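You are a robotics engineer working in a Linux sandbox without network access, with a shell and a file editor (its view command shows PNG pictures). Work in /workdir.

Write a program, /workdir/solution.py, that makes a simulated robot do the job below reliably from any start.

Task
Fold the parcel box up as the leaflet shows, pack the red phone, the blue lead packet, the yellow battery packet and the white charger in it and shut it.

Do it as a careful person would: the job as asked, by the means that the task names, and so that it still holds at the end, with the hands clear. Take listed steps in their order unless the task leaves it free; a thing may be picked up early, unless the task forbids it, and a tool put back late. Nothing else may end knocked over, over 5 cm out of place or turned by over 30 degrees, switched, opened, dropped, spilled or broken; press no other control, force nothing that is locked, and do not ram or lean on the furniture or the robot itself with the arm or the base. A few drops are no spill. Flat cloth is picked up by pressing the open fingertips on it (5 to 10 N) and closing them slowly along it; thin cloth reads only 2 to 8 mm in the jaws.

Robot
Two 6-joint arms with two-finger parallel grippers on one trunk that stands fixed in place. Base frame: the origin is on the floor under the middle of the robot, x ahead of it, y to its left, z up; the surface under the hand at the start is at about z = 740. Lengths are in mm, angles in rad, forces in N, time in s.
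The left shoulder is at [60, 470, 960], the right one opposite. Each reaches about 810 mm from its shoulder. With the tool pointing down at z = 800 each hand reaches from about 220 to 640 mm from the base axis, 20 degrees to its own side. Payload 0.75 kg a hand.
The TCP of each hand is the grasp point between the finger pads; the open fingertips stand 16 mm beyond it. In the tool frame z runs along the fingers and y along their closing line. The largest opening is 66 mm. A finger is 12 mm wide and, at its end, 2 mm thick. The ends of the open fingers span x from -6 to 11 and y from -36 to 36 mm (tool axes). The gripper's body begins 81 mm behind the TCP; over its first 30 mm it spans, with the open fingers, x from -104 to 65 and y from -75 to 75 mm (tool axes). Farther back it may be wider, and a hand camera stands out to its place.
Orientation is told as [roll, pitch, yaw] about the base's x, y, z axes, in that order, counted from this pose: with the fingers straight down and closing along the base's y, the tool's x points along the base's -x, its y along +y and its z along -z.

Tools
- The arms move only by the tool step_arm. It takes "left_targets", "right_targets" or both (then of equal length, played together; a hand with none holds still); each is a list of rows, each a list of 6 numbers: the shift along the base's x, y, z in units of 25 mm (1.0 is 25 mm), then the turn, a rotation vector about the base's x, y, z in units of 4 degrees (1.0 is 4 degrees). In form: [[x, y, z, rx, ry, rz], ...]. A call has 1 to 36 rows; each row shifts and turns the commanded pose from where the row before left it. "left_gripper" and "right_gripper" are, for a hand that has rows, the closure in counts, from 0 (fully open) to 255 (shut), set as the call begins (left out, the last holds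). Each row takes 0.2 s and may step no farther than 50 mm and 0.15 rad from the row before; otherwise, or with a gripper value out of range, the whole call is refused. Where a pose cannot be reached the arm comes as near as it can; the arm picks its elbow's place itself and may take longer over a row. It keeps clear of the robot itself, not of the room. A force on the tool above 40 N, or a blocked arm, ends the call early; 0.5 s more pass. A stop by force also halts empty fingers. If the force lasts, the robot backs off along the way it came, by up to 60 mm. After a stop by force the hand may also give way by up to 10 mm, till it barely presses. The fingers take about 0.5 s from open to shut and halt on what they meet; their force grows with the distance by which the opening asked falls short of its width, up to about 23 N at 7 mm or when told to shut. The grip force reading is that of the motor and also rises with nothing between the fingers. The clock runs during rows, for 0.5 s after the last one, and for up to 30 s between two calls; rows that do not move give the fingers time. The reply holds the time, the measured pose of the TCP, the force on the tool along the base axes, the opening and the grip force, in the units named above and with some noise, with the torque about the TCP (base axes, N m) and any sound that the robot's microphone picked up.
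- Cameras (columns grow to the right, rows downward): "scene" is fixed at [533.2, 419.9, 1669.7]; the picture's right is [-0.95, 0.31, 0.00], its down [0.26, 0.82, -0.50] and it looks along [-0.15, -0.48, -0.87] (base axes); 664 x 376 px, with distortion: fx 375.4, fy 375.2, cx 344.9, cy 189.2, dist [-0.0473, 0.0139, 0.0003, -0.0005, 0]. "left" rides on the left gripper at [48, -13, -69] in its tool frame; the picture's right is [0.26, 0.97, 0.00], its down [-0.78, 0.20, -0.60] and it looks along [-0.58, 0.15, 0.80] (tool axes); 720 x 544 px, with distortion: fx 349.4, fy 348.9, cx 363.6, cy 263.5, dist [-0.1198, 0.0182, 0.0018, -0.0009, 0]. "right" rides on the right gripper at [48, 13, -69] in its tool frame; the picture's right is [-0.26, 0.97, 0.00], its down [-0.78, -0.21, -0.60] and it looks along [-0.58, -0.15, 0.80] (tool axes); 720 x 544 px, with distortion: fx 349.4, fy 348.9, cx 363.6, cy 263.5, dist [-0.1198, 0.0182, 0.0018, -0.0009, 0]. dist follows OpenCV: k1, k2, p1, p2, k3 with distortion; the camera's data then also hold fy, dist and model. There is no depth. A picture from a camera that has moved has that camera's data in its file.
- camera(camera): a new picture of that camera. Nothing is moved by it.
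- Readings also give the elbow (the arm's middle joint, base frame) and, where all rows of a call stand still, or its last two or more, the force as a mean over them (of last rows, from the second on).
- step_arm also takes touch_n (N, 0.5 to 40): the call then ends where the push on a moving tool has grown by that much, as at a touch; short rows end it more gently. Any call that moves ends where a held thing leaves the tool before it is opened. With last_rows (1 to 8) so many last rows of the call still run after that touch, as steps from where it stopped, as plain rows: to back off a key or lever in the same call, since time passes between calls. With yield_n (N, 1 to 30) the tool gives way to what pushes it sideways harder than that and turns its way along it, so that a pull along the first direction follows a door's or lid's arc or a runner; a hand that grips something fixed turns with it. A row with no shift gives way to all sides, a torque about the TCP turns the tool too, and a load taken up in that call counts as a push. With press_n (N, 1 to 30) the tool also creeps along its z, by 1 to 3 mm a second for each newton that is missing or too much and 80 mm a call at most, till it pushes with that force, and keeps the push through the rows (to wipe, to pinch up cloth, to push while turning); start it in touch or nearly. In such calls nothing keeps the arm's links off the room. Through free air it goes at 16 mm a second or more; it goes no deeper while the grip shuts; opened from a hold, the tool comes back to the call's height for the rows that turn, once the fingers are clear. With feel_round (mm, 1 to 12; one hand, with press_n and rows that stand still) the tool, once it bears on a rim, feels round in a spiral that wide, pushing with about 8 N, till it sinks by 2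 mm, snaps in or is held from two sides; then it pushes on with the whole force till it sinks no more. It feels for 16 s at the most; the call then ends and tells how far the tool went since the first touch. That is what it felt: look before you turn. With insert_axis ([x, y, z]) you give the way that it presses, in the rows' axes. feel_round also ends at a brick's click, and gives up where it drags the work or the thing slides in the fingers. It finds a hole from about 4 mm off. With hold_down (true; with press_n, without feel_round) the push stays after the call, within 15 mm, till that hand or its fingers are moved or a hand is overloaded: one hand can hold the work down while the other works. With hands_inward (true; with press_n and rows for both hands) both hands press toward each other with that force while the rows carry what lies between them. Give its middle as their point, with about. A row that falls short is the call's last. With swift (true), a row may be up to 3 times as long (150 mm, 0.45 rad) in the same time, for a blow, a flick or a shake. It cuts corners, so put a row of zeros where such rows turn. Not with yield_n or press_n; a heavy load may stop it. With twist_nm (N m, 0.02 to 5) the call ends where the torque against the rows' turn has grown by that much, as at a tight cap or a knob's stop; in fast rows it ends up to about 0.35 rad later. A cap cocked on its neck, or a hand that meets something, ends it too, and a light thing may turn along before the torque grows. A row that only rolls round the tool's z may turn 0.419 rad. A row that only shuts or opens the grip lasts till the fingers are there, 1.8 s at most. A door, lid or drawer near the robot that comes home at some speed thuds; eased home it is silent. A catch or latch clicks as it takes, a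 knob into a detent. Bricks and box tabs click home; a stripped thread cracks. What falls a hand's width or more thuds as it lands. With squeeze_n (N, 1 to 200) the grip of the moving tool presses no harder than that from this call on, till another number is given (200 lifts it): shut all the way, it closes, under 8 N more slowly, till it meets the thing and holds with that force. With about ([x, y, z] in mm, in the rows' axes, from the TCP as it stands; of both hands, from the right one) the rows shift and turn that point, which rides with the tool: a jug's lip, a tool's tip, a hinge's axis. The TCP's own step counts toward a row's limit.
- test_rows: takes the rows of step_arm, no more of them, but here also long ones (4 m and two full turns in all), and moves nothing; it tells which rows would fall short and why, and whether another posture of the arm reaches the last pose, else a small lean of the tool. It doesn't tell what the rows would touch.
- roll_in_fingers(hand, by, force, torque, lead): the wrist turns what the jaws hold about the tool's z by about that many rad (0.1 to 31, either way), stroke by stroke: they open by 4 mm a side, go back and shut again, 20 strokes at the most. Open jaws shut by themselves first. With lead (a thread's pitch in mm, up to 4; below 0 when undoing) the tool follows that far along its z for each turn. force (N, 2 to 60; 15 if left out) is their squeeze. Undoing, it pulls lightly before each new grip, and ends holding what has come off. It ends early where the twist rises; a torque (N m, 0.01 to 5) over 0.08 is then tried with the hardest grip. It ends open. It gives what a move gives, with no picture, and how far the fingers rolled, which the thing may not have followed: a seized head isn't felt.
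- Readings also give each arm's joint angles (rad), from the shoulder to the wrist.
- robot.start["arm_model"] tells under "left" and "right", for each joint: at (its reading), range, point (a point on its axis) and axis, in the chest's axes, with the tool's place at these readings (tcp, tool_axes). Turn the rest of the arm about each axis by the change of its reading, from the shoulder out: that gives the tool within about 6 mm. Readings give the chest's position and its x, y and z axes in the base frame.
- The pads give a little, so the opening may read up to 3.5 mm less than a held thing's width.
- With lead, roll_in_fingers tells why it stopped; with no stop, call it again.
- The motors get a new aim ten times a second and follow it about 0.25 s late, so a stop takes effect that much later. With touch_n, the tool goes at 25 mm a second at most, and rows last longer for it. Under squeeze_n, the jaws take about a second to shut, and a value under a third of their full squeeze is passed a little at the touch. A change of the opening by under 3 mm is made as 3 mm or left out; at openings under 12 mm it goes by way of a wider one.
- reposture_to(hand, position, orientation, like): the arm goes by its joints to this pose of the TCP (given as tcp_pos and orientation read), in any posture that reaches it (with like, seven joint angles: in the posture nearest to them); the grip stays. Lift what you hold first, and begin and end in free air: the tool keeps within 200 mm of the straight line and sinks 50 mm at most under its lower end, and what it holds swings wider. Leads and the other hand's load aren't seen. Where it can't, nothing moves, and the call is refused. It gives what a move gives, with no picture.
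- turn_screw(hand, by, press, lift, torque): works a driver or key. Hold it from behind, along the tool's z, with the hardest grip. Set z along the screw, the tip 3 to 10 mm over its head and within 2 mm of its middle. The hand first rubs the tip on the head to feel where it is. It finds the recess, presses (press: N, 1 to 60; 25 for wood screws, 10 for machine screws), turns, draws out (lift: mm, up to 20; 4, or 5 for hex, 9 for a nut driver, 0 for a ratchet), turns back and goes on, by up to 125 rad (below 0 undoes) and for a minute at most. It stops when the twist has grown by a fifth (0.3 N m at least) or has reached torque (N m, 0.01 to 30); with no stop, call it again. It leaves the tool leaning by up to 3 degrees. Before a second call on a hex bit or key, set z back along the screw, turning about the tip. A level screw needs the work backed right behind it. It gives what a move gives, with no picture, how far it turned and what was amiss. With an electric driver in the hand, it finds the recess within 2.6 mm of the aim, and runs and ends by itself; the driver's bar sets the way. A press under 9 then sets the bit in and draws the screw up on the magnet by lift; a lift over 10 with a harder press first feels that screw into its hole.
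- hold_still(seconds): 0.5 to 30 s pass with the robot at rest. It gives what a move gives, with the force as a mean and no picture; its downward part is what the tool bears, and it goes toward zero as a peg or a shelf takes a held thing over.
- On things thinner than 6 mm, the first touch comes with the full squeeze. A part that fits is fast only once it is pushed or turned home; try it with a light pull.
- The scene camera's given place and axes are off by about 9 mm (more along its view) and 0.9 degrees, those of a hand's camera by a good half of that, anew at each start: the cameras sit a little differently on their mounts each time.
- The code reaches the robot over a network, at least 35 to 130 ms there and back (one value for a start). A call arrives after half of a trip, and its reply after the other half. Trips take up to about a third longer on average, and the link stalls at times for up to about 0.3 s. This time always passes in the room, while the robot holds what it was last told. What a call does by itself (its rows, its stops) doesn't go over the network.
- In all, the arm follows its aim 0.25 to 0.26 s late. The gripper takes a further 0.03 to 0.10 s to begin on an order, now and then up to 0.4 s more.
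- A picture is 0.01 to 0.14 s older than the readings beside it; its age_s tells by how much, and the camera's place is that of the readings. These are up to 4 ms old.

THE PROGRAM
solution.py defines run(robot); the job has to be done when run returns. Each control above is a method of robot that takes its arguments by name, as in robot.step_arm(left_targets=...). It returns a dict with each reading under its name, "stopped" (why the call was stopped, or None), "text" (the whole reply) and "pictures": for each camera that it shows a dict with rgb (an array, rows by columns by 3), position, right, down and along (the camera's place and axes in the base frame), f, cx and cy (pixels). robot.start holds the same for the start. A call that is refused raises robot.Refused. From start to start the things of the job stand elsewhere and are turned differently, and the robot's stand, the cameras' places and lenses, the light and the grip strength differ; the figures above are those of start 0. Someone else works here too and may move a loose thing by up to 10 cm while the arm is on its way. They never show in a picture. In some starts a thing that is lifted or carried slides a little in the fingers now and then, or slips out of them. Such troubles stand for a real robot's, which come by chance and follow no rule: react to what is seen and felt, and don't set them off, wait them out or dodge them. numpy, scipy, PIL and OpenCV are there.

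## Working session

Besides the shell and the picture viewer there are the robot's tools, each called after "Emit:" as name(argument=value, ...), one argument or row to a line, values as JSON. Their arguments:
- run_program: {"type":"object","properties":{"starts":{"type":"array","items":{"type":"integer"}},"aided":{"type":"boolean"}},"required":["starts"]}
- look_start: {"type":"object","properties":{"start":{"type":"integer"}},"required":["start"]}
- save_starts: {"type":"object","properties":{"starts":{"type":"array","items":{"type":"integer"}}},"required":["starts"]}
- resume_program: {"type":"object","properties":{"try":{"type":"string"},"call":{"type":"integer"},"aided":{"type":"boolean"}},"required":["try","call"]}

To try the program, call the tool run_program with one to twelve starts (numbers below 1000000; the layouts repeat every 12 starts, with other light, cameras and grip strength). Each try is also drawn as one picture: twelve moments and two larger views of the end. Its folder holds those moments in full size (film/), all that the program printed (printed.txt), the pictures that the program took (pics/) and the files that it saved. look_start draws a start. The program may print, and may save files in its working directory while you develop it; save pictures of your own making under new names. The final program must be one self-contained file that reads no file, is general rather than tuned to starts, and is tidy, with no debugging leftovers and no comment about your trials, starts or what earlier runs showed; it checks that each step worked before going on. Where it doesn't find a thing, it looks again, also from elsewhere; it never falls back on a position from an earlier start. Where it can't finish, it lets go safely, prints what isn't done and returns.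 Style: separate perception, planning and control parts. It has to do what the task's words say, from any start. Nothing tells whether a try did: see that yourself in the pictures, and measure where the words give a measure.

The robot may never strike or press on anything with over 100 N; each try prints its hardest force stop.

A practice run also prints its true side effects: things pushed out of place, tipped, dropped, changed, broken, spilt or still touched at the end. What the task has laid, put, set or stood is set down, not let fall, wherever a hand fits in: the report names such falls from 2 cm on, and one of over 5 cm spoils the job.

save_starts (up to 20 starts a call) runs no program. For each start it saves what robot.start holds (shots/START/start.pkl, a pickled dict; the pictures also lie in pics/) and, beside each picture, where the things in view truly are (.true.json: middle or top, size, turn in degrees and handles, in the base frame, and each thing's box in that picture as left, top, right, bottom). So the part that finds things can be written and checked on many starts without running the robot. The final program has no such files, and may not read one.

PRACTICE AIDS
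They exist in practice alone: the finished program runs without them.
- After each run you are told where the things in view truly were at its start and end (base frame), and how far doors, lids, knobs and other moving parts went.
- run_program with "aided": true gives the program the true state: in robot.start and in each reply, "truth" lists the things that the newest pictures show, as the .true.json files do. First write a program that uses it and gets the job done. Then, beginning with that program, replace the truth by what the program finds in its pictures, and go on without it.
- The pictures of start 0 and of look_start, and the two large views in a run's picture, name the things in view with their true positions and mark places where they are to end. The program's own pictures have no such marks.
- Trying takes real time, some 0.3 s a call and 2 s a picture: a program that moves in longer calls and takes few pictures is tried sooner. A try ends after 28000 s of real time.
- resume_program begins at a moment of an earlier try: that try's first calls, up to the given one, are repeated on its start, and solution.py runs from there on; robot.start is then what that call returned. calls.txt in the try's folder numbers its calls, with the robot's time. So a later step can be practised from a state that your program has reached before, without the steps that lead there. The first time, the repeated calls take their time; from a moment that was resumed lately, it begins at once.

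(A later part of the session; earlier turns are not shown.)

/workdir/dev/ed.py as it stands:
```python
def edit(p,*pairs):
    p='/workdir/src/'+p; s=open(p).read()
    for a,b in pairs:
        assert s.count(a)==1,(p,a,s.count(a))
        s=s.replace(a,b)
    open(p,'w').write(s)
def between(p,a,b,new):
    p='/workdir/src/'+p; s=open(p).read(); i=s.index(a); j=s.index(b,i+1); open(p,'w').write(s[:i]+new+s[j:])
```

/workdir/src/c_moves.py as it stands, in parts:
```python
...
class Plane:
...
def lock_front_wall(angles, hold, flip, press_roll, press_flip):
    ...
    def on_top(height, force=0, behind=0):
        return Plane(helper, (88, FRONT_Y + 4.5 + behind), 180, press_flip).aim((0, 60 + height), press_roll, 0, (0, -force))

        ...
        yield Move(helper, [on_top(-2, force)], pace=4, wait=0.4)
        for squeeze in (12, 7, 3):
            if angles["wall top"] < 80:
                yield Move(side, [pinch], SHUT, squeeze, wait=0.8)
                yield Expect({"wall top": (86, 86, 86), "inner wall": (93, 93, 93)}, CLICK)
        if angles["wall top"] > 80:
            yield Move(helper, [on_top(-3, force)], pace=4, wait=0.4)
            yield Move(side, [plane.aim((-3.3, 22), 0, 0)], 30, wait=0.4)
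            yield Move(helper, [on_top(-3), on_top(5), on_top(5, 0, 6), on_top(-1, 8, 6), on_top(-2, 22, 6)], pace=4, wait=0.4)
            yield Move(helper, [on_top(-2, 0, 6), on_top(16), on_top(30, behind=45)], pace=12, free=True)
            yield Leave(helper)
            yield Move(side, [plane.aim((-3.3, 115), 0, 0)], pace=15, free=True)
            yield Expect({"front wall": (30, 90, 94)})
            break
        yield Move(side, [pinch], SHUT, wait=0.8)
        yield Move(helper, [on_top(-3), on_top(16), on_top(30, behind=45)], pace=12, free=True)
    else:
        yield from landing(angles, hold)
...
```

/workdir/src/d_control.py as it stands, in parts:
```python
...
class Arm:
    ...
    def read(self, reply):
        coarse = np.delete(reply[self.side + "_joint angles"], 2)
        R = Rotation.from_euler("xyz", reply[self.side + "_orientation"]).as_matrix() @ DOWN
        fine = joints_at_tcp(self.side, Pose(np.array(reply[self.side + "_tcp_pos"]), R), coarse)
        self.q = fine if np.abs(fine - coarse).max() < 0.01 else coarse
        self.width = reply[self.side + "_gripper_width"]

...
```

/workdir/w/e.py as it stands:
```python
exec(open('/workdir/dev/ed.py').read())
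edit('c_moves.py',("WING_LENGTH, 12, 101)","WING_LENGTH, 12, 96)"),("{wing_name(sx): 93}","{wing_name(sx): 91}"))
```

```bash
cd /workdir; for s in 85 90 91 95 86 87; do echo "-- $s"; awk '/^== 10 /,/^== 11 /' runs/082_start$s/log.txt | head -24 | cut -c1-150 | grep -v "look\|==" | head -14; done; sed -n '/^def raise_back/,/^def [a-z_]*(/p' src/c_moves.py; grep -n "^Hold\|^def holds" -A8 src/c_moves.py | head -60
```

```text
-- 85
#221   l [ 1. 10. 11.] e[ 1.  0. -0.] F[ 7. -8.  3.] ff[0. 0. 0.] w66 g0
#222   l [ 0. 10.  4.] e[0. 0. 0.] F[-10.  10.  17.] ff[  0.   0. -19.] w66 g0
#222 hold [('left', 'base', 0, 8, 90, 33, 180)] [435. -28. 182.]
#225   r [ -1. 314.   7.] e[ 2.  0. -3.] F[5. 2. 2.] ff[0. 0. 0.] w66 g0
#226   r [ -1. 313.   2.] e[ 2. -0.  1.] F[ 3.  1. 22.] ff[  0.   0. -20.] w66 g0
#227   r [ -2. 309.   2.] e[ 2. -1.  1.] F[11.  8. 25.] ff[ -0.  -4. -22.] w56 g16
#228 ! stopped in row 12 (left hand): the force on the tool passed its limit at 40 N (the reading []
#228   r [ -1. 309.  16.] e[ 2.  6. -1.] F[-0. -2.  5.] ff[ -0.  -3. -18.] w44 g13
#228 TROUBLE stopped in row 12 (left hand): the force on the tool passed its limit at 40 N
#229   l [  3. -41.  74.] e[ 1. -3. -6.] F[-8.  8. -3.] ff[0. 0. 0.] w66 g0
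#230   r [ -2. 260.  90.] e[ 1. -0. -2.] F[ 0.  1. -5.] ff[0. 0. 0.] w66 g0
#238   l [1. 7. 9.] e[ 1. -2. -3.] F[ 7. -8.  4.] ff[0. 0. 0.] w66 g0
#239   l [-2.  9.  4.] e[-2. -0.  1.] F[-8.  7. 20.] ff[  0.   0. -19.] w66 g0
#239 hold [('left', 'base', 0, 8, 90, 33, 180)] [436. -19. 182.]
-- 90
#261   l [ 0.  8. 11.] e[ 0. -1. -1.] F[ 6. -6.  3.] ff[0. 0. 0.] w66 g0
#262   l [ 0. 10.  4.] e[0. 0. 0.] F[-0.  2. 19.] ff[  0.   0. -19.] w66 g0
#262 hold [('left', 'base', 0, 8, 90, 33, 180)] [421. -20. 177.]
#265   r [ -3. 313.   9.] e[ 0. -0. -0.] F[-2. -1.  3.] ff[0. 0. 0.] w66 g0
#266   r [ -2. 314.   2.] e[1. 1. 0.] F[-5. -0. 21.] ff[  0.   0. -20.] w66 g0
#267   r [ -1. 310.   1.] e[ 2. -0. -0.] F[ 6.  7. 21.] ff[ -0.  -4. -22.] w56 g17
#268 ! stopped in row 10 (left hand): the force on the tool passed its limit at 40 N (the reading []
#268   r [ -2. 311.  15.] e[ 1.  8. -2.] F[-4. -2.  6.] ff[ -0.  -3. -18.] w44 g12
#268 TROUBLE stopped in row 10 (left hand): the force on the tool passed its limit at 40 N
#269   l [  2. -40.  74.] e[ 2. -1. -5.] F[-8.  7. -4.] ff[0. 0. 0.] w66 g0
#270   r [ -1. 264.  91.] e[ 2. -2. -2.] F[ 1.  2. -4.] ff[0. 0. 0.] w66 g0
#278   l [ 2.  9. 10.] e[ 2. -1. -1.] F[ 7. -7.  4.] ff[0. 0. 0.] w66 g0
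#279   l [ 0. 10.  4.] e[0. 1. 1.] F[ 2. -1. 22.] ff[  0.   0. -19.] w65 g0
#279 hold [('left', 'base', 0, 8, 90, 33, 180)] [423. -12. 178.]
-- 91
#229   l [ 1. 10. 12.] e[1. 1. 0.] F[ 7. -6.  4.] ff[0. 0. 0.] w66 g0
#230   l [-0. 10.  3.] e[-0.  0. -1.] F[-9.  8. 22.] ff[  0.   0. -19.] w66 g0
#230 hold [('left', 'base', 0, 8, 90, 33, 180)] [437. -20. 179.]
#233   r [ -2. 313.   9.] e[ 1. -1. -1.] F[-1. -1.  3.] ff[0. 0. 0.] w66 g0
#234   r [ -3. 313.   3.] e[ 0. -0.  1.] F[-2. -1. 28.] ff[  0.   0. -20.] w66 g0
#235   r [ -3. 309.   3.] e[ 0. -1.  1.] F[12.  9. 28.] ff[ -0.  -4. -22.] w57 g17
#236 ! stopped in row 12 (left hand): the force on the tool passed its limit at 40 N (the reading []
#236   r [ -2. 310.  16.] e[ 1.  7. -1.] F[2. 2. 4.] ff[ -0.  -3. -18.] w44 g16
#236 TROUBLE stopped in row 12 (left hand): the force on the tool passed its limit at 40 N
#237   l [  2. -41.  73.] e[ 2. -1. -5.] F[-8.  8. -3.] ff[0. 0. 0.] w66 g0
#238   r [ -3. 262.  91.] e[ 0.  0. -1.] F[ 2.  2. -4.] ff[0. 0. 0.] w66 g0
#246   l [1. 7. 9.] e[ 1. -2. -3.] F[ 7. -7.  3.] ff[0. 0. 0.] w66 g0
#247   l [-1.  9.  4.] e[-1. -1.  0.] F[ 0.  2. 18.] ff[  0.   0. -19.] w66 g0
#247 hold [('left', 'base', 0, 8, 90, 33, 180)] [438. -12. 179.]
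-- 95
#236   l [ 2.  9. 12.] e[ 2. -0.  0.] F[ 8. -7.  4.] ff[0. 0. 0.] w66 g0
#237   l [-1.  9.  3.] e[-1. -0. -0.] F[-1.  2. 20.] ff[  0.   0. -19.] w66 g0
#237 hold [('left', 'base', 0, 8, 90, 33, 180)] [421. -14. 176.]
#240   r [ -3. 314.   8.] e[-0.  0. -1.] F[-2. -0.  4.] ff[0. 0. 0.] w66 g0
#241   r [ -3. 313.   2.] e[-0. -0.  0.] F[-6. -1. 20.] ff[  0.   0. -20.] w66 g0
#242   r [ -3. 309.   2.] e[ 0. -1.  0.] F[ 5.  8. 23.] ff[ -0.  -4. -22.] w56 g18
#243 ! stopped in row 10 (left hand): the force on the tool passed its limit at 40 N (the reading []
#243   r [ -2. 310.  16.] e[ 1.  7. -1.] F[-2. -3.  6.] ff[ -0.  -3. -18.] w43 g11
#243 TROUBLE stopped in row 10 (left hand): the force on the tool passed its limit at 40 N
#244   l [  1. -39.  74.] e[ 1. -1. -5.] F[-9.  6. -4.] ff[0. 0. 0.] w66 g0
#245   r [ -2. 263.  91.] e[ 1.  0. -2.] F[ 1.  1. -5.] ff[0. 0. 0.] w66 g0
#253   l [-1. 10. 11.] e[-1.  0. -0.] F[ 4. -3.  3.] ff[0. 0. 0.] w66 g0
#254   l [-0. 10.  4.] e[-0.  1.  1.] F[-1.  3. 20.] ff[  0.   0. -19.] w66 g0
#254 hold [('left', 'base', 0, 8, 90, 33, 180)] [423.  -4. 176.]
-- 86
#268   l [ 0.  9. 11.] e[ 0. -0. -1.] F[ 6. -7.  4.] ff[0. 0. 0.] w66 g0
#269   l [0. 9. 4.] e[ 0. -0.  1.] F[-1.  3. 18.] ff[  0.   0. -19.] w66 g0
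#269 hold [('left', 'base', 0, 8, 90, 33, 180)] [419. -11. 178.]
#272   r [ -1. 314.   9.] e[ 2.  1. -0.] F[1. 1. 3.] ff[0. 0. 0.] w66 g0
#273   r [ -2. 314.   2.] e[2. 1. 1.] F[ 4.  4. 26.] ff[  0.   0. -20.] w66 g0
#274   r [ -1. 309.   2.] e[ 2. -1.  1.] F[10.  9. 29.] ff[ -0.  -4. -22.] w56 g16
#275   r [ -2. 309.  16.] e[ 1.  6. -1.] F[10. 14. 23.] ff[ -0.  -3. -18.] w44 g14
#276   r [ -2. 314.   9.] e[1. 6. 0.] F[-2.  1.  5.] ff[ 0.  0. -4.] w44 g7
#277   r [ -3. 313.  45.] e[ 0. -0. -1.] F[ 0.  1. -5.] ff[0. 0. 0.] w66 g0
#281   r [ -1. 325.  29.] e[ 2. -1. -1.] F[ 4. -1.  3.] ff[0. 0. 0.] w66 g0
#283   r [ -3.  53. 249.] e[-0.  3. -0.] F[ 7.  8. -4.] ff[0. 0. 0.] w66 g0
#284   r [ -3.  67. 240.] e[-0.  1.  1.] F[-8. -7.  2.] ff[0. 0. 0.] w34 g0
#285   r [ -4. -47. 203.] e[-1. -1.  2.] F[2. 4. 2.] ff[0. 0. 0.] w34 g0
#286   r [ -3. 192. 278.] e[-0. -1. -1.] F[-1. -0. -5.] ff[0. 0. 0.] w34 g0
-- 87
#252   l [-0. 10. 12.] e[-0.  0.  0.] F[ 6. -7.  3.] ff[0. 0. 0.] w66 g0
#253   l [-2.  9.  3.] e[-2. -0. -0.] F[-8.  9. 20.] ff[  0.   0. -19.] w66 g0
#253 hold [('left', 'base', 0, 8, 90, 33, 180)] [436. -26. 184.]
#256   r [ -2. 313.   8.] e[ 1. -0. -2.] F[5. 1. 3.] ff[0. 0. 0.] w66 g0
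#257   r [ -2. 313.   2.] e[ 1. -0.  1.] F[-1.  0. 32.] ff[  0.   0. -20.] w66 g0
#258   r [ -3. 309.   2.] e[ 1. -1.  1.] F[ 9.  5. 26.] ff[ -0.  -4. -22.] w57 g16
#259   r [ -3. 310.  16.] e[ 0.  7. -1.] F[11. 11. 23.] ff[ -0.  -3. -18.] w44 g14
#260   r [ -3. 314.   9.] e[0. 6. 0.] F[-6.  1.  2.] ff[ 0.  0. -4.] w44 g6
#261   r [ -3. 315.  46.] e[ 0.  1. -1.] F[ 1. -1. -4.] ff[0. 0. 0.] w66 g0
#265   r [ -3. 326.  30.] e[-0. -0.  0.] F[ 7. -1.  2.] ff[0. 0. 0.] w66 g0
#267   r [ -4.  52. 249.] e[-1.  1. -1.] F[11.  8. -4.] ff[0. 0. 0.] w66 g0
#268   r [ -3.  66. 240.] e[0. 0. 1.] F[-11.  -6.   2.] ff[0. 0. 0.] w34 g0
#269   r [ -5. -47. 202.] e[-2. -1.  1.] F[ 8.  8. -1.] ff[0. 0. 0.] w34 g1
#270   r [ -2. 192. 279.] e[ 1. -0.  0.] F[ 0.  1. -4.] ff[0. 0. 0.] w34 g0
def raise_back_wall(angles, hold, flip):
    """Scoops the lid up by its flap till the back wall stands and the lid's crease is broken."""
    side = OTHER[hold.side]
    plane = Plane(side, (0, BACK_Y), 90, flip)
    yield hold
    if angles["back wall"] + angles["lid"] < 4:
        yield from pinch_up(angles, "flap", Plane(side, (0, FLAP_Y), 90, flip), FLAP_EDGE - FLAP_Y, 10)
    start = angles["back wall"] + 0.75 * angles["lid"]
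    below, clear = max(start - 5, 0), np.clip(along(20, angles["flap"])[1], 2, 6)
    yield Approach(side, plane.aim(along(270, start) + (0, 40), -30, OPEN / 2), OPEN)
    yield Move(side, [plane.aim(along(269, below) + (0, rise), -42, OPEN / 2) for rise in (14, clear + 1)], free=True)
    swing = [plane.aim(along(np.interp(angle, (0, 50), (242, 232)), angle) + (0, clear),
                       np.interp(angle, (20, 70), (-42, -20)), OPEN / 2) for angle in np.linspace(below, 90, 13)]
    yield Move(side, swing, pace=10)

    def at(lid):
        return plane.aim(lid_point(90, lid, 177, 0), -20 - 0.3 * lid, 17)

    yield Move(side, [at(0)], 34, wait=0.4)
    yield Move(side, [*map(at, range(8, 41, 8))], wait=3)
    back = [plane.aim(along(radius, angle), -20, 17) for radius, angle in ((232, 80), (232, 70), (300, 65))]
    yield Move(side, [at(20), at(0), *back], pace=14, free=True)
    yield Expect({"back wall": (0, 42, 70), "lid": (0, 16, 36), "flap": (0, 19, 40)})
    yield Look(side, ["back wall", "lid"])


def fold_wing(angles, sx, hold, flip):
19:Hold = namedtuple("Hold", "side panel x y azimuth lean spin width force", defaults=(0, OPEN, 19))
20-# Takes a hand out of the way.
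21-Leave = namedtuple("Leave", "side")
22-# Tells for some hinges the lowest, likeliest and highest angle that they may have now. Given CLICK, it holds only if
23-# one has been heard; given a side, only if that hand has got to its aim.
24-Expect = namedtuple("Expect", "ranges given", defaults=(None,))
25-# Looks, from elsewhere if need be, till these hinges' angles are known.
26-Look = namedtuple("Look", "side hinges", defaults=((),))
27-# Picks a thing up from wherever it lies.
```

```bash
cd /workdir; sed -n 1,215p src/d_control.py
```

```text
# ======================================================================================
# Control
# ======================================================================================

class Stopped(Trouble):
    """The robot ended a move early."""


def weight_torques(side, q):
    """What the arm's own weight asks of each joint, in N m."""
    tip, places, axes = arm_chain(side, q)
    centres = [*(places[1:5] + places[2:6]) / 2, tip.p + tip.R @ [-10, 0, -121]]
    torques = np.zeros(6)
    for last, (centre, mass) in enumerate(zip(centres, (0.8, 0.35, 0.4, 0.15, 0.65)), 2):
        torques[:last] += (axes * np.cross(centre - places, -9.81e-3 * mass * UP)).sum(1)[:last]
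    return torques


def tcp_pose(side, q):
    tip = tip_pose(side, q)
    return Pose(tip.p - TIP_AHEAD * tip.R[:, 2], tip.R)


def joints_at_tcp(side, tcp, near):
    """The joint angles at a pose of the TCP; those given as near where the pose doesn't settle them."""
    q = joints_for(side, Pose(tcp.p + TIP_AHEAD * tcp.R[:, 2], tcp.R))
    return q if np.abs(q - near).max() < 0.3 else near


def wrench_of(aim):
    return np.r_[aim.force, np.cross(aim.R @ aim.point, aim.force)]


class Arm:
    """Turns wanted joint angles and tool forces into rows, making up for sag, friction and the joints' give.

    A Kalman filter learns how far the robot's commanded pose is from the one kept here (shift and turn), each
    joint's friction, and a small shift that holds only near the present posture."""

    SAG = np.array([0, 3.3, 1.45, 12, 13, 0]) * 1e-3
    GIVE = 1 / np.array([130, 250, 400, 80, 80, 10.0])
    FRICTION = np.array([2.7, 18, 6.5, 2.3, 3.5, 3.4]) * 1e-3
    SCATTER = np.array([1, 2, 2, 1.5, 2, 2]) * 1e-3
    SHIFT, TURN, RUB, LOCAL = slice(0, 3), slice(3, 6), slice(6, 12), slice(12, 15)

    def __init__(self, side, reply):
        self.side = side
        self.read(reply)
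        self.slip, self.learnt_at = np.zeros(6), self.q
        self.x = np.r_[np.zeros(6), self.FRICTION, np.zeros(3)]
        self.P = np.diag(np.r_[np.zeros(6), 0.25 * self.FRICTION, np.ones(3)] ** 2)
        self.restart()

    def read(self, reply):
        coarse = np.delete(reply[self.side + "_joint angles"], 2)
        R = Rotation.from_euler("xyz", reply[self.side + "_orientation"]).as_matrix() @ DOWN
        fine = joints_at_tcp(self.side, Pose(np.array(reply[self.side + "_tcp_pos"]), R), coarse)
        self.q = fine if np.abs(fine - coarse).max() < 0.01 else coarse
        self.width = reply[self.side + "_gripper_width"]

    def restart(self):
        """Takes the robot's command to lie where the arm stands."""
        self.command = tcp_pose(self.side, self.q - self.SAG * weight_torques(self.side, self.q))
        self.goal, self.loaded, self.wrench = self.q.copy(), self.q.copy(), np.zeros(6)
        self.x[:6], self.P[:6], self.P[:, :6] = 0, 0, 0
        self.P[:6, :6] = np.diag([5.0] * 3 + [0.015] * 3) ** 2

    def fall_short(self, before, wanted, lack):
        """Takes note of a row that the robot ended that far before the wanted pose, and the call with it."""
        share = 1 - min(lack / max(np.linalg.norm(wanted.p - before.p), 1), 1)
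        self.command = Pose(before.p + share * (wanted.p - before.p), turn(share * turn_vector(wanted.R @ before.R.T)) @ before.R)
        self.P[:6, :6] += np.diag([3.0] * 3 + [0.01] * 3) ** 2

    def lag(self):
        return np.linalg.norm(tip_pose(self.side, self.q).p - tip_pose(self.side, self.goal).p)

    def fade(self, q):
        return np.exp(-2 * np.linalg.norm((q - self.learnt_at)[:3]))

    def rubbing(self, weights):
        """The share of each joint's friction that is at work; the shoulder's grows with its load."""
        return self.slip * [1, 0.45 + abs(weights[1]) / 11.8, 1, 1, 1, 1]

    def row(self, goal, wrench, effort):
        q = goal + self.GIVE * (jacobian(self.side, goal).T @ wrench) * effort * 1e-3
        self.slip = np.clip(self.slip + (q - self.loaded) / 0.003, -1, 1)
        self.goal, self.loaded, self.wrench = goal, q, wrench
        weights = weight_torques(self.side, q)
        wanted = tcp_pose(self.side, q - self.SAG * weights + self.x[self.RUB] * self.rubbing(weights))
        shift = wanted.p - self.x[self.SHIFT] - self.fade(q) * self.x[self.LOCAL] - self.command.p
        spin = turn_vector(wanted.R @ turn(-self.x[self.TURN]) @ self.command.R.T)
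        share = 1 / max(np.linalg.norm(shift) / 49, np.linalg.norm(spin) / 0.147, 1)
        self.command = Pose(self.command.p + share * shift, turn(share * spin) @ self.command.R)
        return (share * np.r_[shift / 25, np.degrees(spin) / 4]).tolist()

    def learn(self):
        """Learns from where the arm came to rest in free air."""
        fade, self.learnt_at = self.fade(self.q), self.q
        keep = np.r_[np.ones(12), [fade] * 3]
        self.x, self.P = keep * self.x, np.outer(keep, keep) * self.P + np.diag(1 - keep ** 2)
        command = Pose(self.command.p + self.x[self.SHIFT] + self.x[self.LOCAL], self.command.R @ turn(self.x[self.TURN]))
        told, weights = joints_at_tcp(self.side, command, self.q), weight_torques(self.side, self.q)
        miss = self.q - (told + self.SAG * weights - self.x[self.RUB] * self.rubbing(weights))
        if told is self.q or np.abs(miss).max() > 0.06:
            return
        inverse = np.linalg.pinv(jacobian(self.side, told))
        H = np.c_[inverse[:, :3], inverse[:, 3:] @ command.R, -np.diag(self.rubbing(weights)), inverse[:, :3]]
        noise = np.diag(self.SCATTER ** 2 + (self.x[self.RUB] * (1 - np.abs(self.slip))) ** 2)
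        noise += inverse @ np.diag([0.3] * 3 + [0.005] * 3) ** 2 @ inverse.T
        gain = self.P @ H.T @ np.linalg.inv(H @ self.P @ H.T + noise)
        self.x = self.x + gain @ miss
        self.P = self.P - gain @ H @ self.P


class Rig:
    """Plays paths on the robot's arms and takes its pictures."""

    def __init__(self, robot):
        self.robot, self.gains, self.clicks, self.effort = robot, {}, 0, 1.0
        self.arms = {side: Arm(side, robot.start) for side in SIDES}

    def view(self, side, reply=None):
        picture = (reply or self.robot.camera(camera=side))["pictures"][side]
        view = View(side, picture, {side: arm.q for side, arm in self.arms.items()},
                    {side: arm.width for side, arm in self.arms.items()}, self.gains.get(side))
        self.gains[side] = view.gains
        return view

    def balance(self, views):
        """Settles each camera's colour cast by all its views together, since one alone may show little of the table."""
        for side in SIDES:
            self.gains[side] = grey_balance(np.concatenate([view.table_samples() for view in views if view.side == side]))
        for view in views:
            view.balance(self.gains[view.side])

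    def play(self, paths, grip=None, squeeze=None, free=False, carrying=False):
        """Follows lists of (joint angles, wrench), one for each arm that moves; the rest is told of the first.

        Neither card that slides out of the fingers nor a row that falls short ends it at once. A stop by force
        lessens the effort, the share of each wrench that is really asked for."""
        (side, path), *_ = paths.items()
        orders = {} if grip is None else {side + "_gripper": int(np.clip(255 * (1 - grip / OPEN), 0, 255))}
        if orders or squeeze:
            orders["squeeze_n"] = squeeze or 200
        arm, other = self.arms[side], self.arms[OTHER[side]]
        kept, done, breaks = [(other.goal, other.wrench)] * len(path), 0, 0
        while done < len(path) and breaks < 8:
            stopped = self.step({name: points[done:done + 36] for name, points in paths.items()}, orders)
            row = re.search(r"row (\d+)", stopped or "")
            if not stopped:
                done += 36
            elif row and "out of reach" in stopped:
                done, breaks = done + int(row.group(1)), breaks + 1
            elif row and "left the tool" in stopped and not carrying:
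                done, breaks, paths = done + int(row.group(1)) - 1, breaks + 2, {**paths, other.side: kept}
            else:
                self.effort = max(self.effort - 0.1 * ("passed its limit" in stopped), 0.6)
                raise Stopped(re.split(r";| \(the", stopped)[0])
        if done < len(path) or arm.lag() > 30:
            self.step({side: [(arm.q, np.zeros(6))] * 12}, {})
            if arm.lag() > 15:
                arm.restart()
            raise Stopped(f"the {side} arm is held up")
        if free and not breaks:
            arm.learn()

    def step(self, paths, orders):
        """Makes one call; returns why it ended early, if it did."""
        rows, commands = {side: [] for side in paths}, {side: [self.arms[side].command] for side in paths}
        for side, path in paths.items():
            for goal, wrench in path:
                rows[side].append(self.arms[side].row(goal, wrench, self.effort))
                commands[side].append(self.arms[side].command)
        reply = self.robot.step_arm(**{side + "_targets": rows[side] for side in rows}, **orders)
        self.clicks += reply["text"].count(CLICK)
        short = re.search(r"(\w+) hand out of reach.*?row (\d+).*?short by ([\d.]+) mm", reply["text"])
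        for side, arm in self.arms.items():
            arm.read(reply)
            if "measured one" in (reply["stopped"] or ""):
                arm.restart()
            elif short and side in paths:
                arm.fall_short(*commands[side][int(short[2]) - 1:][:2], float(short[3]) * (side == short[1]))
        return reply["stopped"] or (short and short[0])


class Hands:
    """Carries out the actions of scripts, and keeps the belief up to date by looking."""

    def __init__(self, rig, belief, planner):
        self.rig, self.belief, self.planner = rig, belief, planner
        self.angles = belief.angles()
        self.touching = dict.fromkeys(SIDES, False)
        self.holds = dict.fromkeys(SIDES)
        self.clasping = dict.fromkeys(SIDES, False)
        self.loads = dict.fromkeys(SIDES)
        self.taken = dict.fromkeys(SIDES)
        self.pressed_down = {side: {} for side in SIDES}

    def tip(self, side):
        return tip_pose(side, self.rig.arms[side].q, self.belief.calibration(side))

    def aimed(self, side):
        return tip_pose(side, self.rig.arms[side].goal, self.belief.calibration(side))

    def joints(self, side, pose):
        q = joints_for(side, pose, self.belief.calibration(side))
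        if joint_ease(q) < -6.5:
            raise Trouble(f"the {side} hand can't reach the work")
        return q

    def bodies(self, side):
        arm = self.rig.arms[side]
        return self.planner.arm_bodies(side, arm.q, arm.width)
```

```bash
cd /workdir; grep -n "passed its limit" runs/082_start{85,88,91,93}/texts.txt | cut -c1-700; grep -n -A22 "passed its limit" runs/082_start85/texts.txt | cut -c1-200 | head -40; sed -n '/^def pinch_up/,/^def [a-z_]*(/p' src/c_moves.py
```

```text
runs/082_start85/texts.txt:228:#228 step_arm {'right_targets': ([11.0, 22.0, 20.0, -32.0, -6.0, -1.0], 28)} | time: 566.4 | left_tcp_pos: [435.4, -34.3, 755.7] | left_orientation: [-0.045, 0.569, 1.583] | left_ft_force: [-2.8, 3.8, 5.8] | left_mean force: [5.72, -6.0, 20.64] | left_wrist_torque: [0.0, -0.14, 0.04] | left_gripper_width: 65.5 | left_grasp_force: 0.1 | left_joint angles: [0.827, 0.977, 0.0, 1.134, 0.578, 0.637, 2.021] | left_elbow: [251.0, 263.2, 1077.9] | right_tcp_pos: [455.7, -318.0, 772.2] | right_orientation: [-0.602, -0.037, 0.094] | right_ft_force: [0.2, 2.0, 5.1] | right_mean force: [-10.79, -12.77, 23.92] | right_wrist_torque: [0.25, 0.07, -0.02] | right_gripper_width:
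runs/082_start88/texts.txt:180:#180 step_arm {'left_targets': ([4.0, -17.0, 19.0, 30.0, -1.0, -1.0], 28)} | time: 428.3 | left_tcp_pos: [411.9, 157.6, 772.0] | left_orientation: [-0.445, -0.03, -3.059] | left_ft_force: [4.0, -3.1, 6.5] | left_wrist_torque: [-0.3, -0.01, 0.13] | left_gripper_width: 51.4 | left_grasp_force: 6.1 | left_joint angles: [0.829, 0.92, 0.0, 1.143, -0.248, 1.457, -2.161] | left_elbow: [246.3, 266.9, 1093.8] | right_tcp_pos: [411.4, -51.0, 760.4] | right_orientation: [0.039, -0.571, 1.51] | right_ft_force: [-0.4, -0.8, 2.2] | right_wrist_torque: [-0.03, -0.01, -0.01] | right_gripper_width: 12.2 | right_grasp_force: 0.1 | right_joint angles: [0.723, 0.77, 0.0, 1.557, 0.
runs/082_start91/texts.txt:236:#236 step_arm {'right_targets': ([12.0, 17.0, 22.0, -34.0, -4.0, -0.0], 28)} | time: 574.6 | left_tcp_pos: [440.4, -27.1, 765.7] | left_orientation: [0.038, 0.637, 1.634] | left_ft_force: [-0.9, 3.2, 7.3] | left_mean force: [4.33, -4.65, 22.1] | left_wrist_torque: [0.07, 0.03, -0.08] | left_gripper_width: 65.6 | left_grasp_force: 0.0 | left_joint angles: [0.782, 0.963, 0.0, 1.155, 0.737, 0.681, 1.899] | left_elbow: [259.1, 272.1, 1082.0] | right_tcp_pos: [435.2, -330.6, 775.7] | right_orientation: [-0.641, -0.052, -0.044] | right_ft_force: [-1.6, -1.8, 4.3] | right_mean force: [-10.78, -14.12, 24.36] | right_wrist_torque: [0.29, -0.14, 0.03] | right_gripper_wid
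runs/082_start91/texts.txt:255:#255 step_arm {'right_targets': ([1.0, -8.0, 40.0, 15.0, 0.0, 0.0], 9), 'right_gripper': 0, 'squeeze_n': 200} | time: 620.8 | left_tcp_pos: [443.6, -18.5, 766.1] | left_orientation: [0.036, 0.627, 1.633] | left_ft_force: [4.0, -3.0, 2.6] | left_wrist_torque: [0.11, 0.09, -0.11] | left_gripper_width: 65.6 | left_grasp_force: 0.1 | left_joint angles: [0.768, 0.951, 0.0, 1.175, 0.731, 0.686, 1.888] | left_elbow: [259.9, 276.0, 1085.9] | right_tcp_pos: [433.8, -332.6, 768.4] | right_orientation: [-0.289, -0.019, -0.04] | right_ft_force: [-0.9, -0.7, 0.9] | right_wrist_torque: [0.28, -0.13, 0.04] | right_gripper_width: 66.0 | right_grasp_force: 0.1 | right_joint ang
runs/082_start93/texts.txt:64:#64 step_arm {'right_targets': ([-12.0, -4.0, 21.0, 1.0, -36.0, 1.0], 28)} | time: 162.1 | left_tcp_pos: [378.8, -47.0, 757.4] | left_orientation: [0.064, -0.553, -1.696] | left_ft_force: [-1.2, 4.0, 5.2] | left_mean force: [2.64, -0.63, 24.35] | left_wrist_torque: [-0.04, 0.04, -0.05] | left_gripper_width: 65.9 | left_grasp_force: 0.0 | left_joint angles: [0.911, 0.911, 0.0, 1.262, 0.611, 0.604, -1.215] | left_elbow: [228.0, 253.9, 1097.0] | right_tcp_pos: [522.9, -176.0, 773.2] | right_orientation: [0.562, -0.028, -1.576] | right_ft_force: [-0.7, -1.8, 1.2] | right_mean force: [15.75, 5.64, 6.58] | right_wrist_torque: [0.18, 0.08, 0.12] | right_gripper_width: 
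228:#228 step_arm {'right_targets': ([11.0, 22.0, 20.0, -32.0, -6.0, -1.0], 28)} | time: 566.4 | left_tcp_pos: [435.4, -34.3, 755.7] | left_orientation: [-0.045, 0.569, 1.583] | left_ft_force: [-2.8, 
229-#229 step_arm {'left_targets': ([-2.0, 53.0, 82.0, 0.0, -0.0, -0.0], 10)} | time: 569.1 | left_tcp_pos: [433.6, 18.0, 825.4] | left_orientation: [-0.04, 0.56, 1.585] | left_ft_force: [8.4, -7.4, -
230-#230 step_arm {'right_targets': ([-0.0, 50.0, 88.0, 1.0, -2.0, -1.0], 10), 'right_gripper': 0, 'squeeze_n': 200} | time: 571.8 | left_tcp_pos: [432.6, 18.6, 825.6] | left_orientation: [-0.039, 0.5
231-#231 camera {'camera': 'left'} | taken
232-#232 camera {'camera': 'left'} | taken
233-#233 step_arm {'right_targets': ([-154.0, -129.0, 277.0, 36.0, -14.0, 17.0], 14)} | time: 578.3 | left_tcp_pos: [432.5, 19.4, 826.7] | left_orientation: [-0.037, 0.56, 1.586] | left_ft_force: [4.9
234-#234 step_arm {'left_targets': ([-86.0, -70.0, 76.0, 35.0, -72.0, -117.0], 27), 'left_gripper': 0, 'squeeze_n': 200} | time: 584.5 | left_tcp_pos: [349.0, -50.3, 895.7] | left_orientation: [0.01, 
235-#235 camera {'camera': 'left'} | taken
236-#236 step_arm {'left_targets': ([93.0, 25.0, -101.0, -35.0, 70.0, 120.0], 27), 'left_gripper': 0, 'squeeze_n': 200} | time: 592.9 | left_tcp_pos: [439.5, -27.0, 818.0] | left_orientation: [-0.056,
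237-#237 camera {'camera': 'left'} | taken
238-#238 step_arm {'left_targets': ([-4.0, 4.0, -60.0, 1.0, 0.0, -0.0], 5)} | time: 594.8 | left_tcp_pos: [436.3, -23.9, 759.9] | left_orientation: [-0.033, 0.555, 1.593] | left_ft_force: [-7.2, 7.4, 
239-#239 step_arm {'left_targets': ([-14.0, 15.0, -43.0, 4.0, 3.0, -1.0], 7)} | time: 596.8 | left_tcp_pos: [439.2, -25.5, 755.1] | left_orientation: [-0.045, 0.569, 1.587] | left_ft_force: [8.6, -7.1
240-#240 step_arm {'right_targets': ([153.0, 67.0, -340.0, -5.0, 20.0, -11.0], 15), 'right_gripper': 0, 'squeeze_n': 200} | time: 600.5 | left_tcp_pos: [439.0, -25.4, 755.1] | left_orientation: [-0.04
241-#241 camera {'camera': 'right'} | taken
242-#242 step_arm {'right_targets': ([-9.0, 0.0, -40.0, 0.0, 1.0, 0.0], 4)} | time: 602.2 | left_tcp_pos: [439.0, -25.4, 755.1] | left_orientation: [-0.049, 0.569, 1.585] | left_ft_force: [8.2, -6.3, 
243-#243 step_arm {'right_targets': ([-10.0, -5.0, -22.0, -1.0, 2.0, 1.0], 7)} | time: 604.3 | left_tcp_pos: [439.1, -25.3, 755.1] | left_orientation: [-0.049, 0.569, 1.585] | left_ft_force: [4.5, -5.
244-#244 step_arm {'right_targets': ([4.0, 11.0, 2.0, 1.0, -1.0, -0.0], 5), 'right_gripper': 106, 'squeeze_n': 18} | time: 605.9 | left_tcp_pos: [439.1, -25.2, 755.0] | left_orientation: [-0.049, 0.57
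245-#245 step_arm {'right_targets': ([10.0, 22.0, 20.0, -32.0, -5.0, -1.0], 28)} | time: 612.1 | left_tcp_pos: [439.4, -24.8, 754.8] | left_orientation: [-0.046, 0.569, 1.588] | left_ft_force: [2.5, -
246-#246 step_arm {'right_targets': ([6.0, -17.0, 14.0, 19.0, 0.0, 1.0], 6), 'squeeze_n': 6} | time: 613.9 | left_tcp_pos: [439.3, -24.7, 754.9] | left_orientation: [-0.044, 0.569, 1.59] | left_ft_for
247-#247 step_arm {'right_targets': ([2.0, -12.0, 41.0, 14.0, 1.0, 0.0], 9), 'right_gripper': 0, 'squeeze_n': 200} | time: 616.3 | left_tcp_pos: [439.2, -24.7, 755.0] | left_orientation: [-0.044, 0.56
248-#248 camera {'camera': 'right'} | taken
249-#249 step_arm {'right_targets': ([-15.0, -19.0, -15.0, 26.0, 6.0, 0.0], 11), 'right_gripper': 0, 'squeeze_n': 200} | time: 619.9 | left_tcp_pos: [439.2, -24.6, 755.0] | left_orientation: [-0.044, 
250-#250 camera {'camera': 'right'} | taken
def pinch_up(angles, hinge, plane, length, inset, roll=32):
    """Starts a crease: one fingertip presses just inside it, the other squeezes the panel's edge and lifts it."""
    side, span = plane.side, length + inset - 2

    def at(roll, width, force=0, rise=0, pull=0):
        return plane.aim((-inset - 1, SKIN + rise), roll, -width / 2 - 1, (-pull, -force))

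    for _ in range(3):
        if angles[hinge] < 7:
            yield Approach(side, at(-2, OPEN, rise=45), OPEN)
        if angles[hinge] >= 7:
            return
        yield Move(side, [at(-2, OPEN, rise=8)], pace=12, free=True)
        yield Move(side, [at(-2, OPEN), at(-2, OPEN, 20)], pace=3)
        yield Move(side, [at(-2, span + 2, 22, pull=4)], span - 18, 18, wait=0.8)
        yield Move(side, [at(0.6 * roll, span - 1, 20, pull=4), at(roll, span - 3, 18, pull=3)], wait=4)
        yield Move(side, [at(0.7 * roll, span, 8), at(0.4 * roll, span, 4)], squeeze=6)
        yield Move(side, [at(0.2 * roll, OPEN, rise=3), at(-2, OPEN, rise=8), at(-2, OPEN, rise=45)], OPEN, free=True)
        yield Expect({hinge: (-2, 14, 36)})
        yield Look(side, [hinge])
    if angles[hinge] < 7:
        raise Trouble(f"the {hinge} does not come up")


def sweep_over(plane, length, start, end, radius, width=OPEN, roll=-2):
```

```bash
cd /workdir; python - <<'E'
exec(open('/workdir/dev/ed.py').read())
edit('c_moves.py',("on_top(5, 0, 6), on_top(-1, 8, 6), on_top(-2, 22, 6)]","on_top(5, 0, 5), on_top(-1, 8, 5), on_top(-2, 22, 5)]"),("[on_top(-2, 0, 6), on_top(16)","[on_top(-2, 0, 5), on_top(16)"))
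E
python dev/build.py final; cp solution.py w/final_083.py; rm -rf w/src_083; cp -r src w/src_083; python -m pyflakes solution.py 2>&1 | head; python -c "import ast;ast.parse(open('solution.py').read())"; grep -n -i "truth\|open(\|pickle\|start [0-9]\|trial\|debug" solution.py; head -30 solution.py; wc solution.py
```

```text
python3.13: No module named pyflakes
930:        camera, card, trial = view.camera(x[ARM[view.side]]), self.card_evidence(view, 3), x.copy()
934:            trial[index], surprise = angles, angles - self.x[index]
937:            return ((self.support(view, trial, names)[1] - 0.45).sum()
938:                    + card[view.covered(camera, self.box_bodies(trial), 3)].sum() / 40
"""Folds a flat parcel box with two arms, packs four things in it and shuts it.

Parts: models (arms, hands, box, things), perception, planning, control, and the job itself.
Lengths are in mm, forces in N, joint angles in rad, hinge and tool angles in degrees.

Box frame: origin on the table under the middle of the base, x across, y toward the lid, z up.
Tip frame: the tool frame moved forward to the fingertips.
"""
import contextlib
import functools
import itertools
import re
from collections import namedtuple

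import cv2
import numpy as np
from scipy import ndimage
from scipy.spatial import ConvexHull
from scipy.spatial.transform import Rotation


# ======================================================================================
# Models
# ======================================================================================

class Trouble(Exception):
    """A step cannot be done as planned."""


Pose = namedtuple("Pose", "p R")
  2818  17438 145004 solution.py
```

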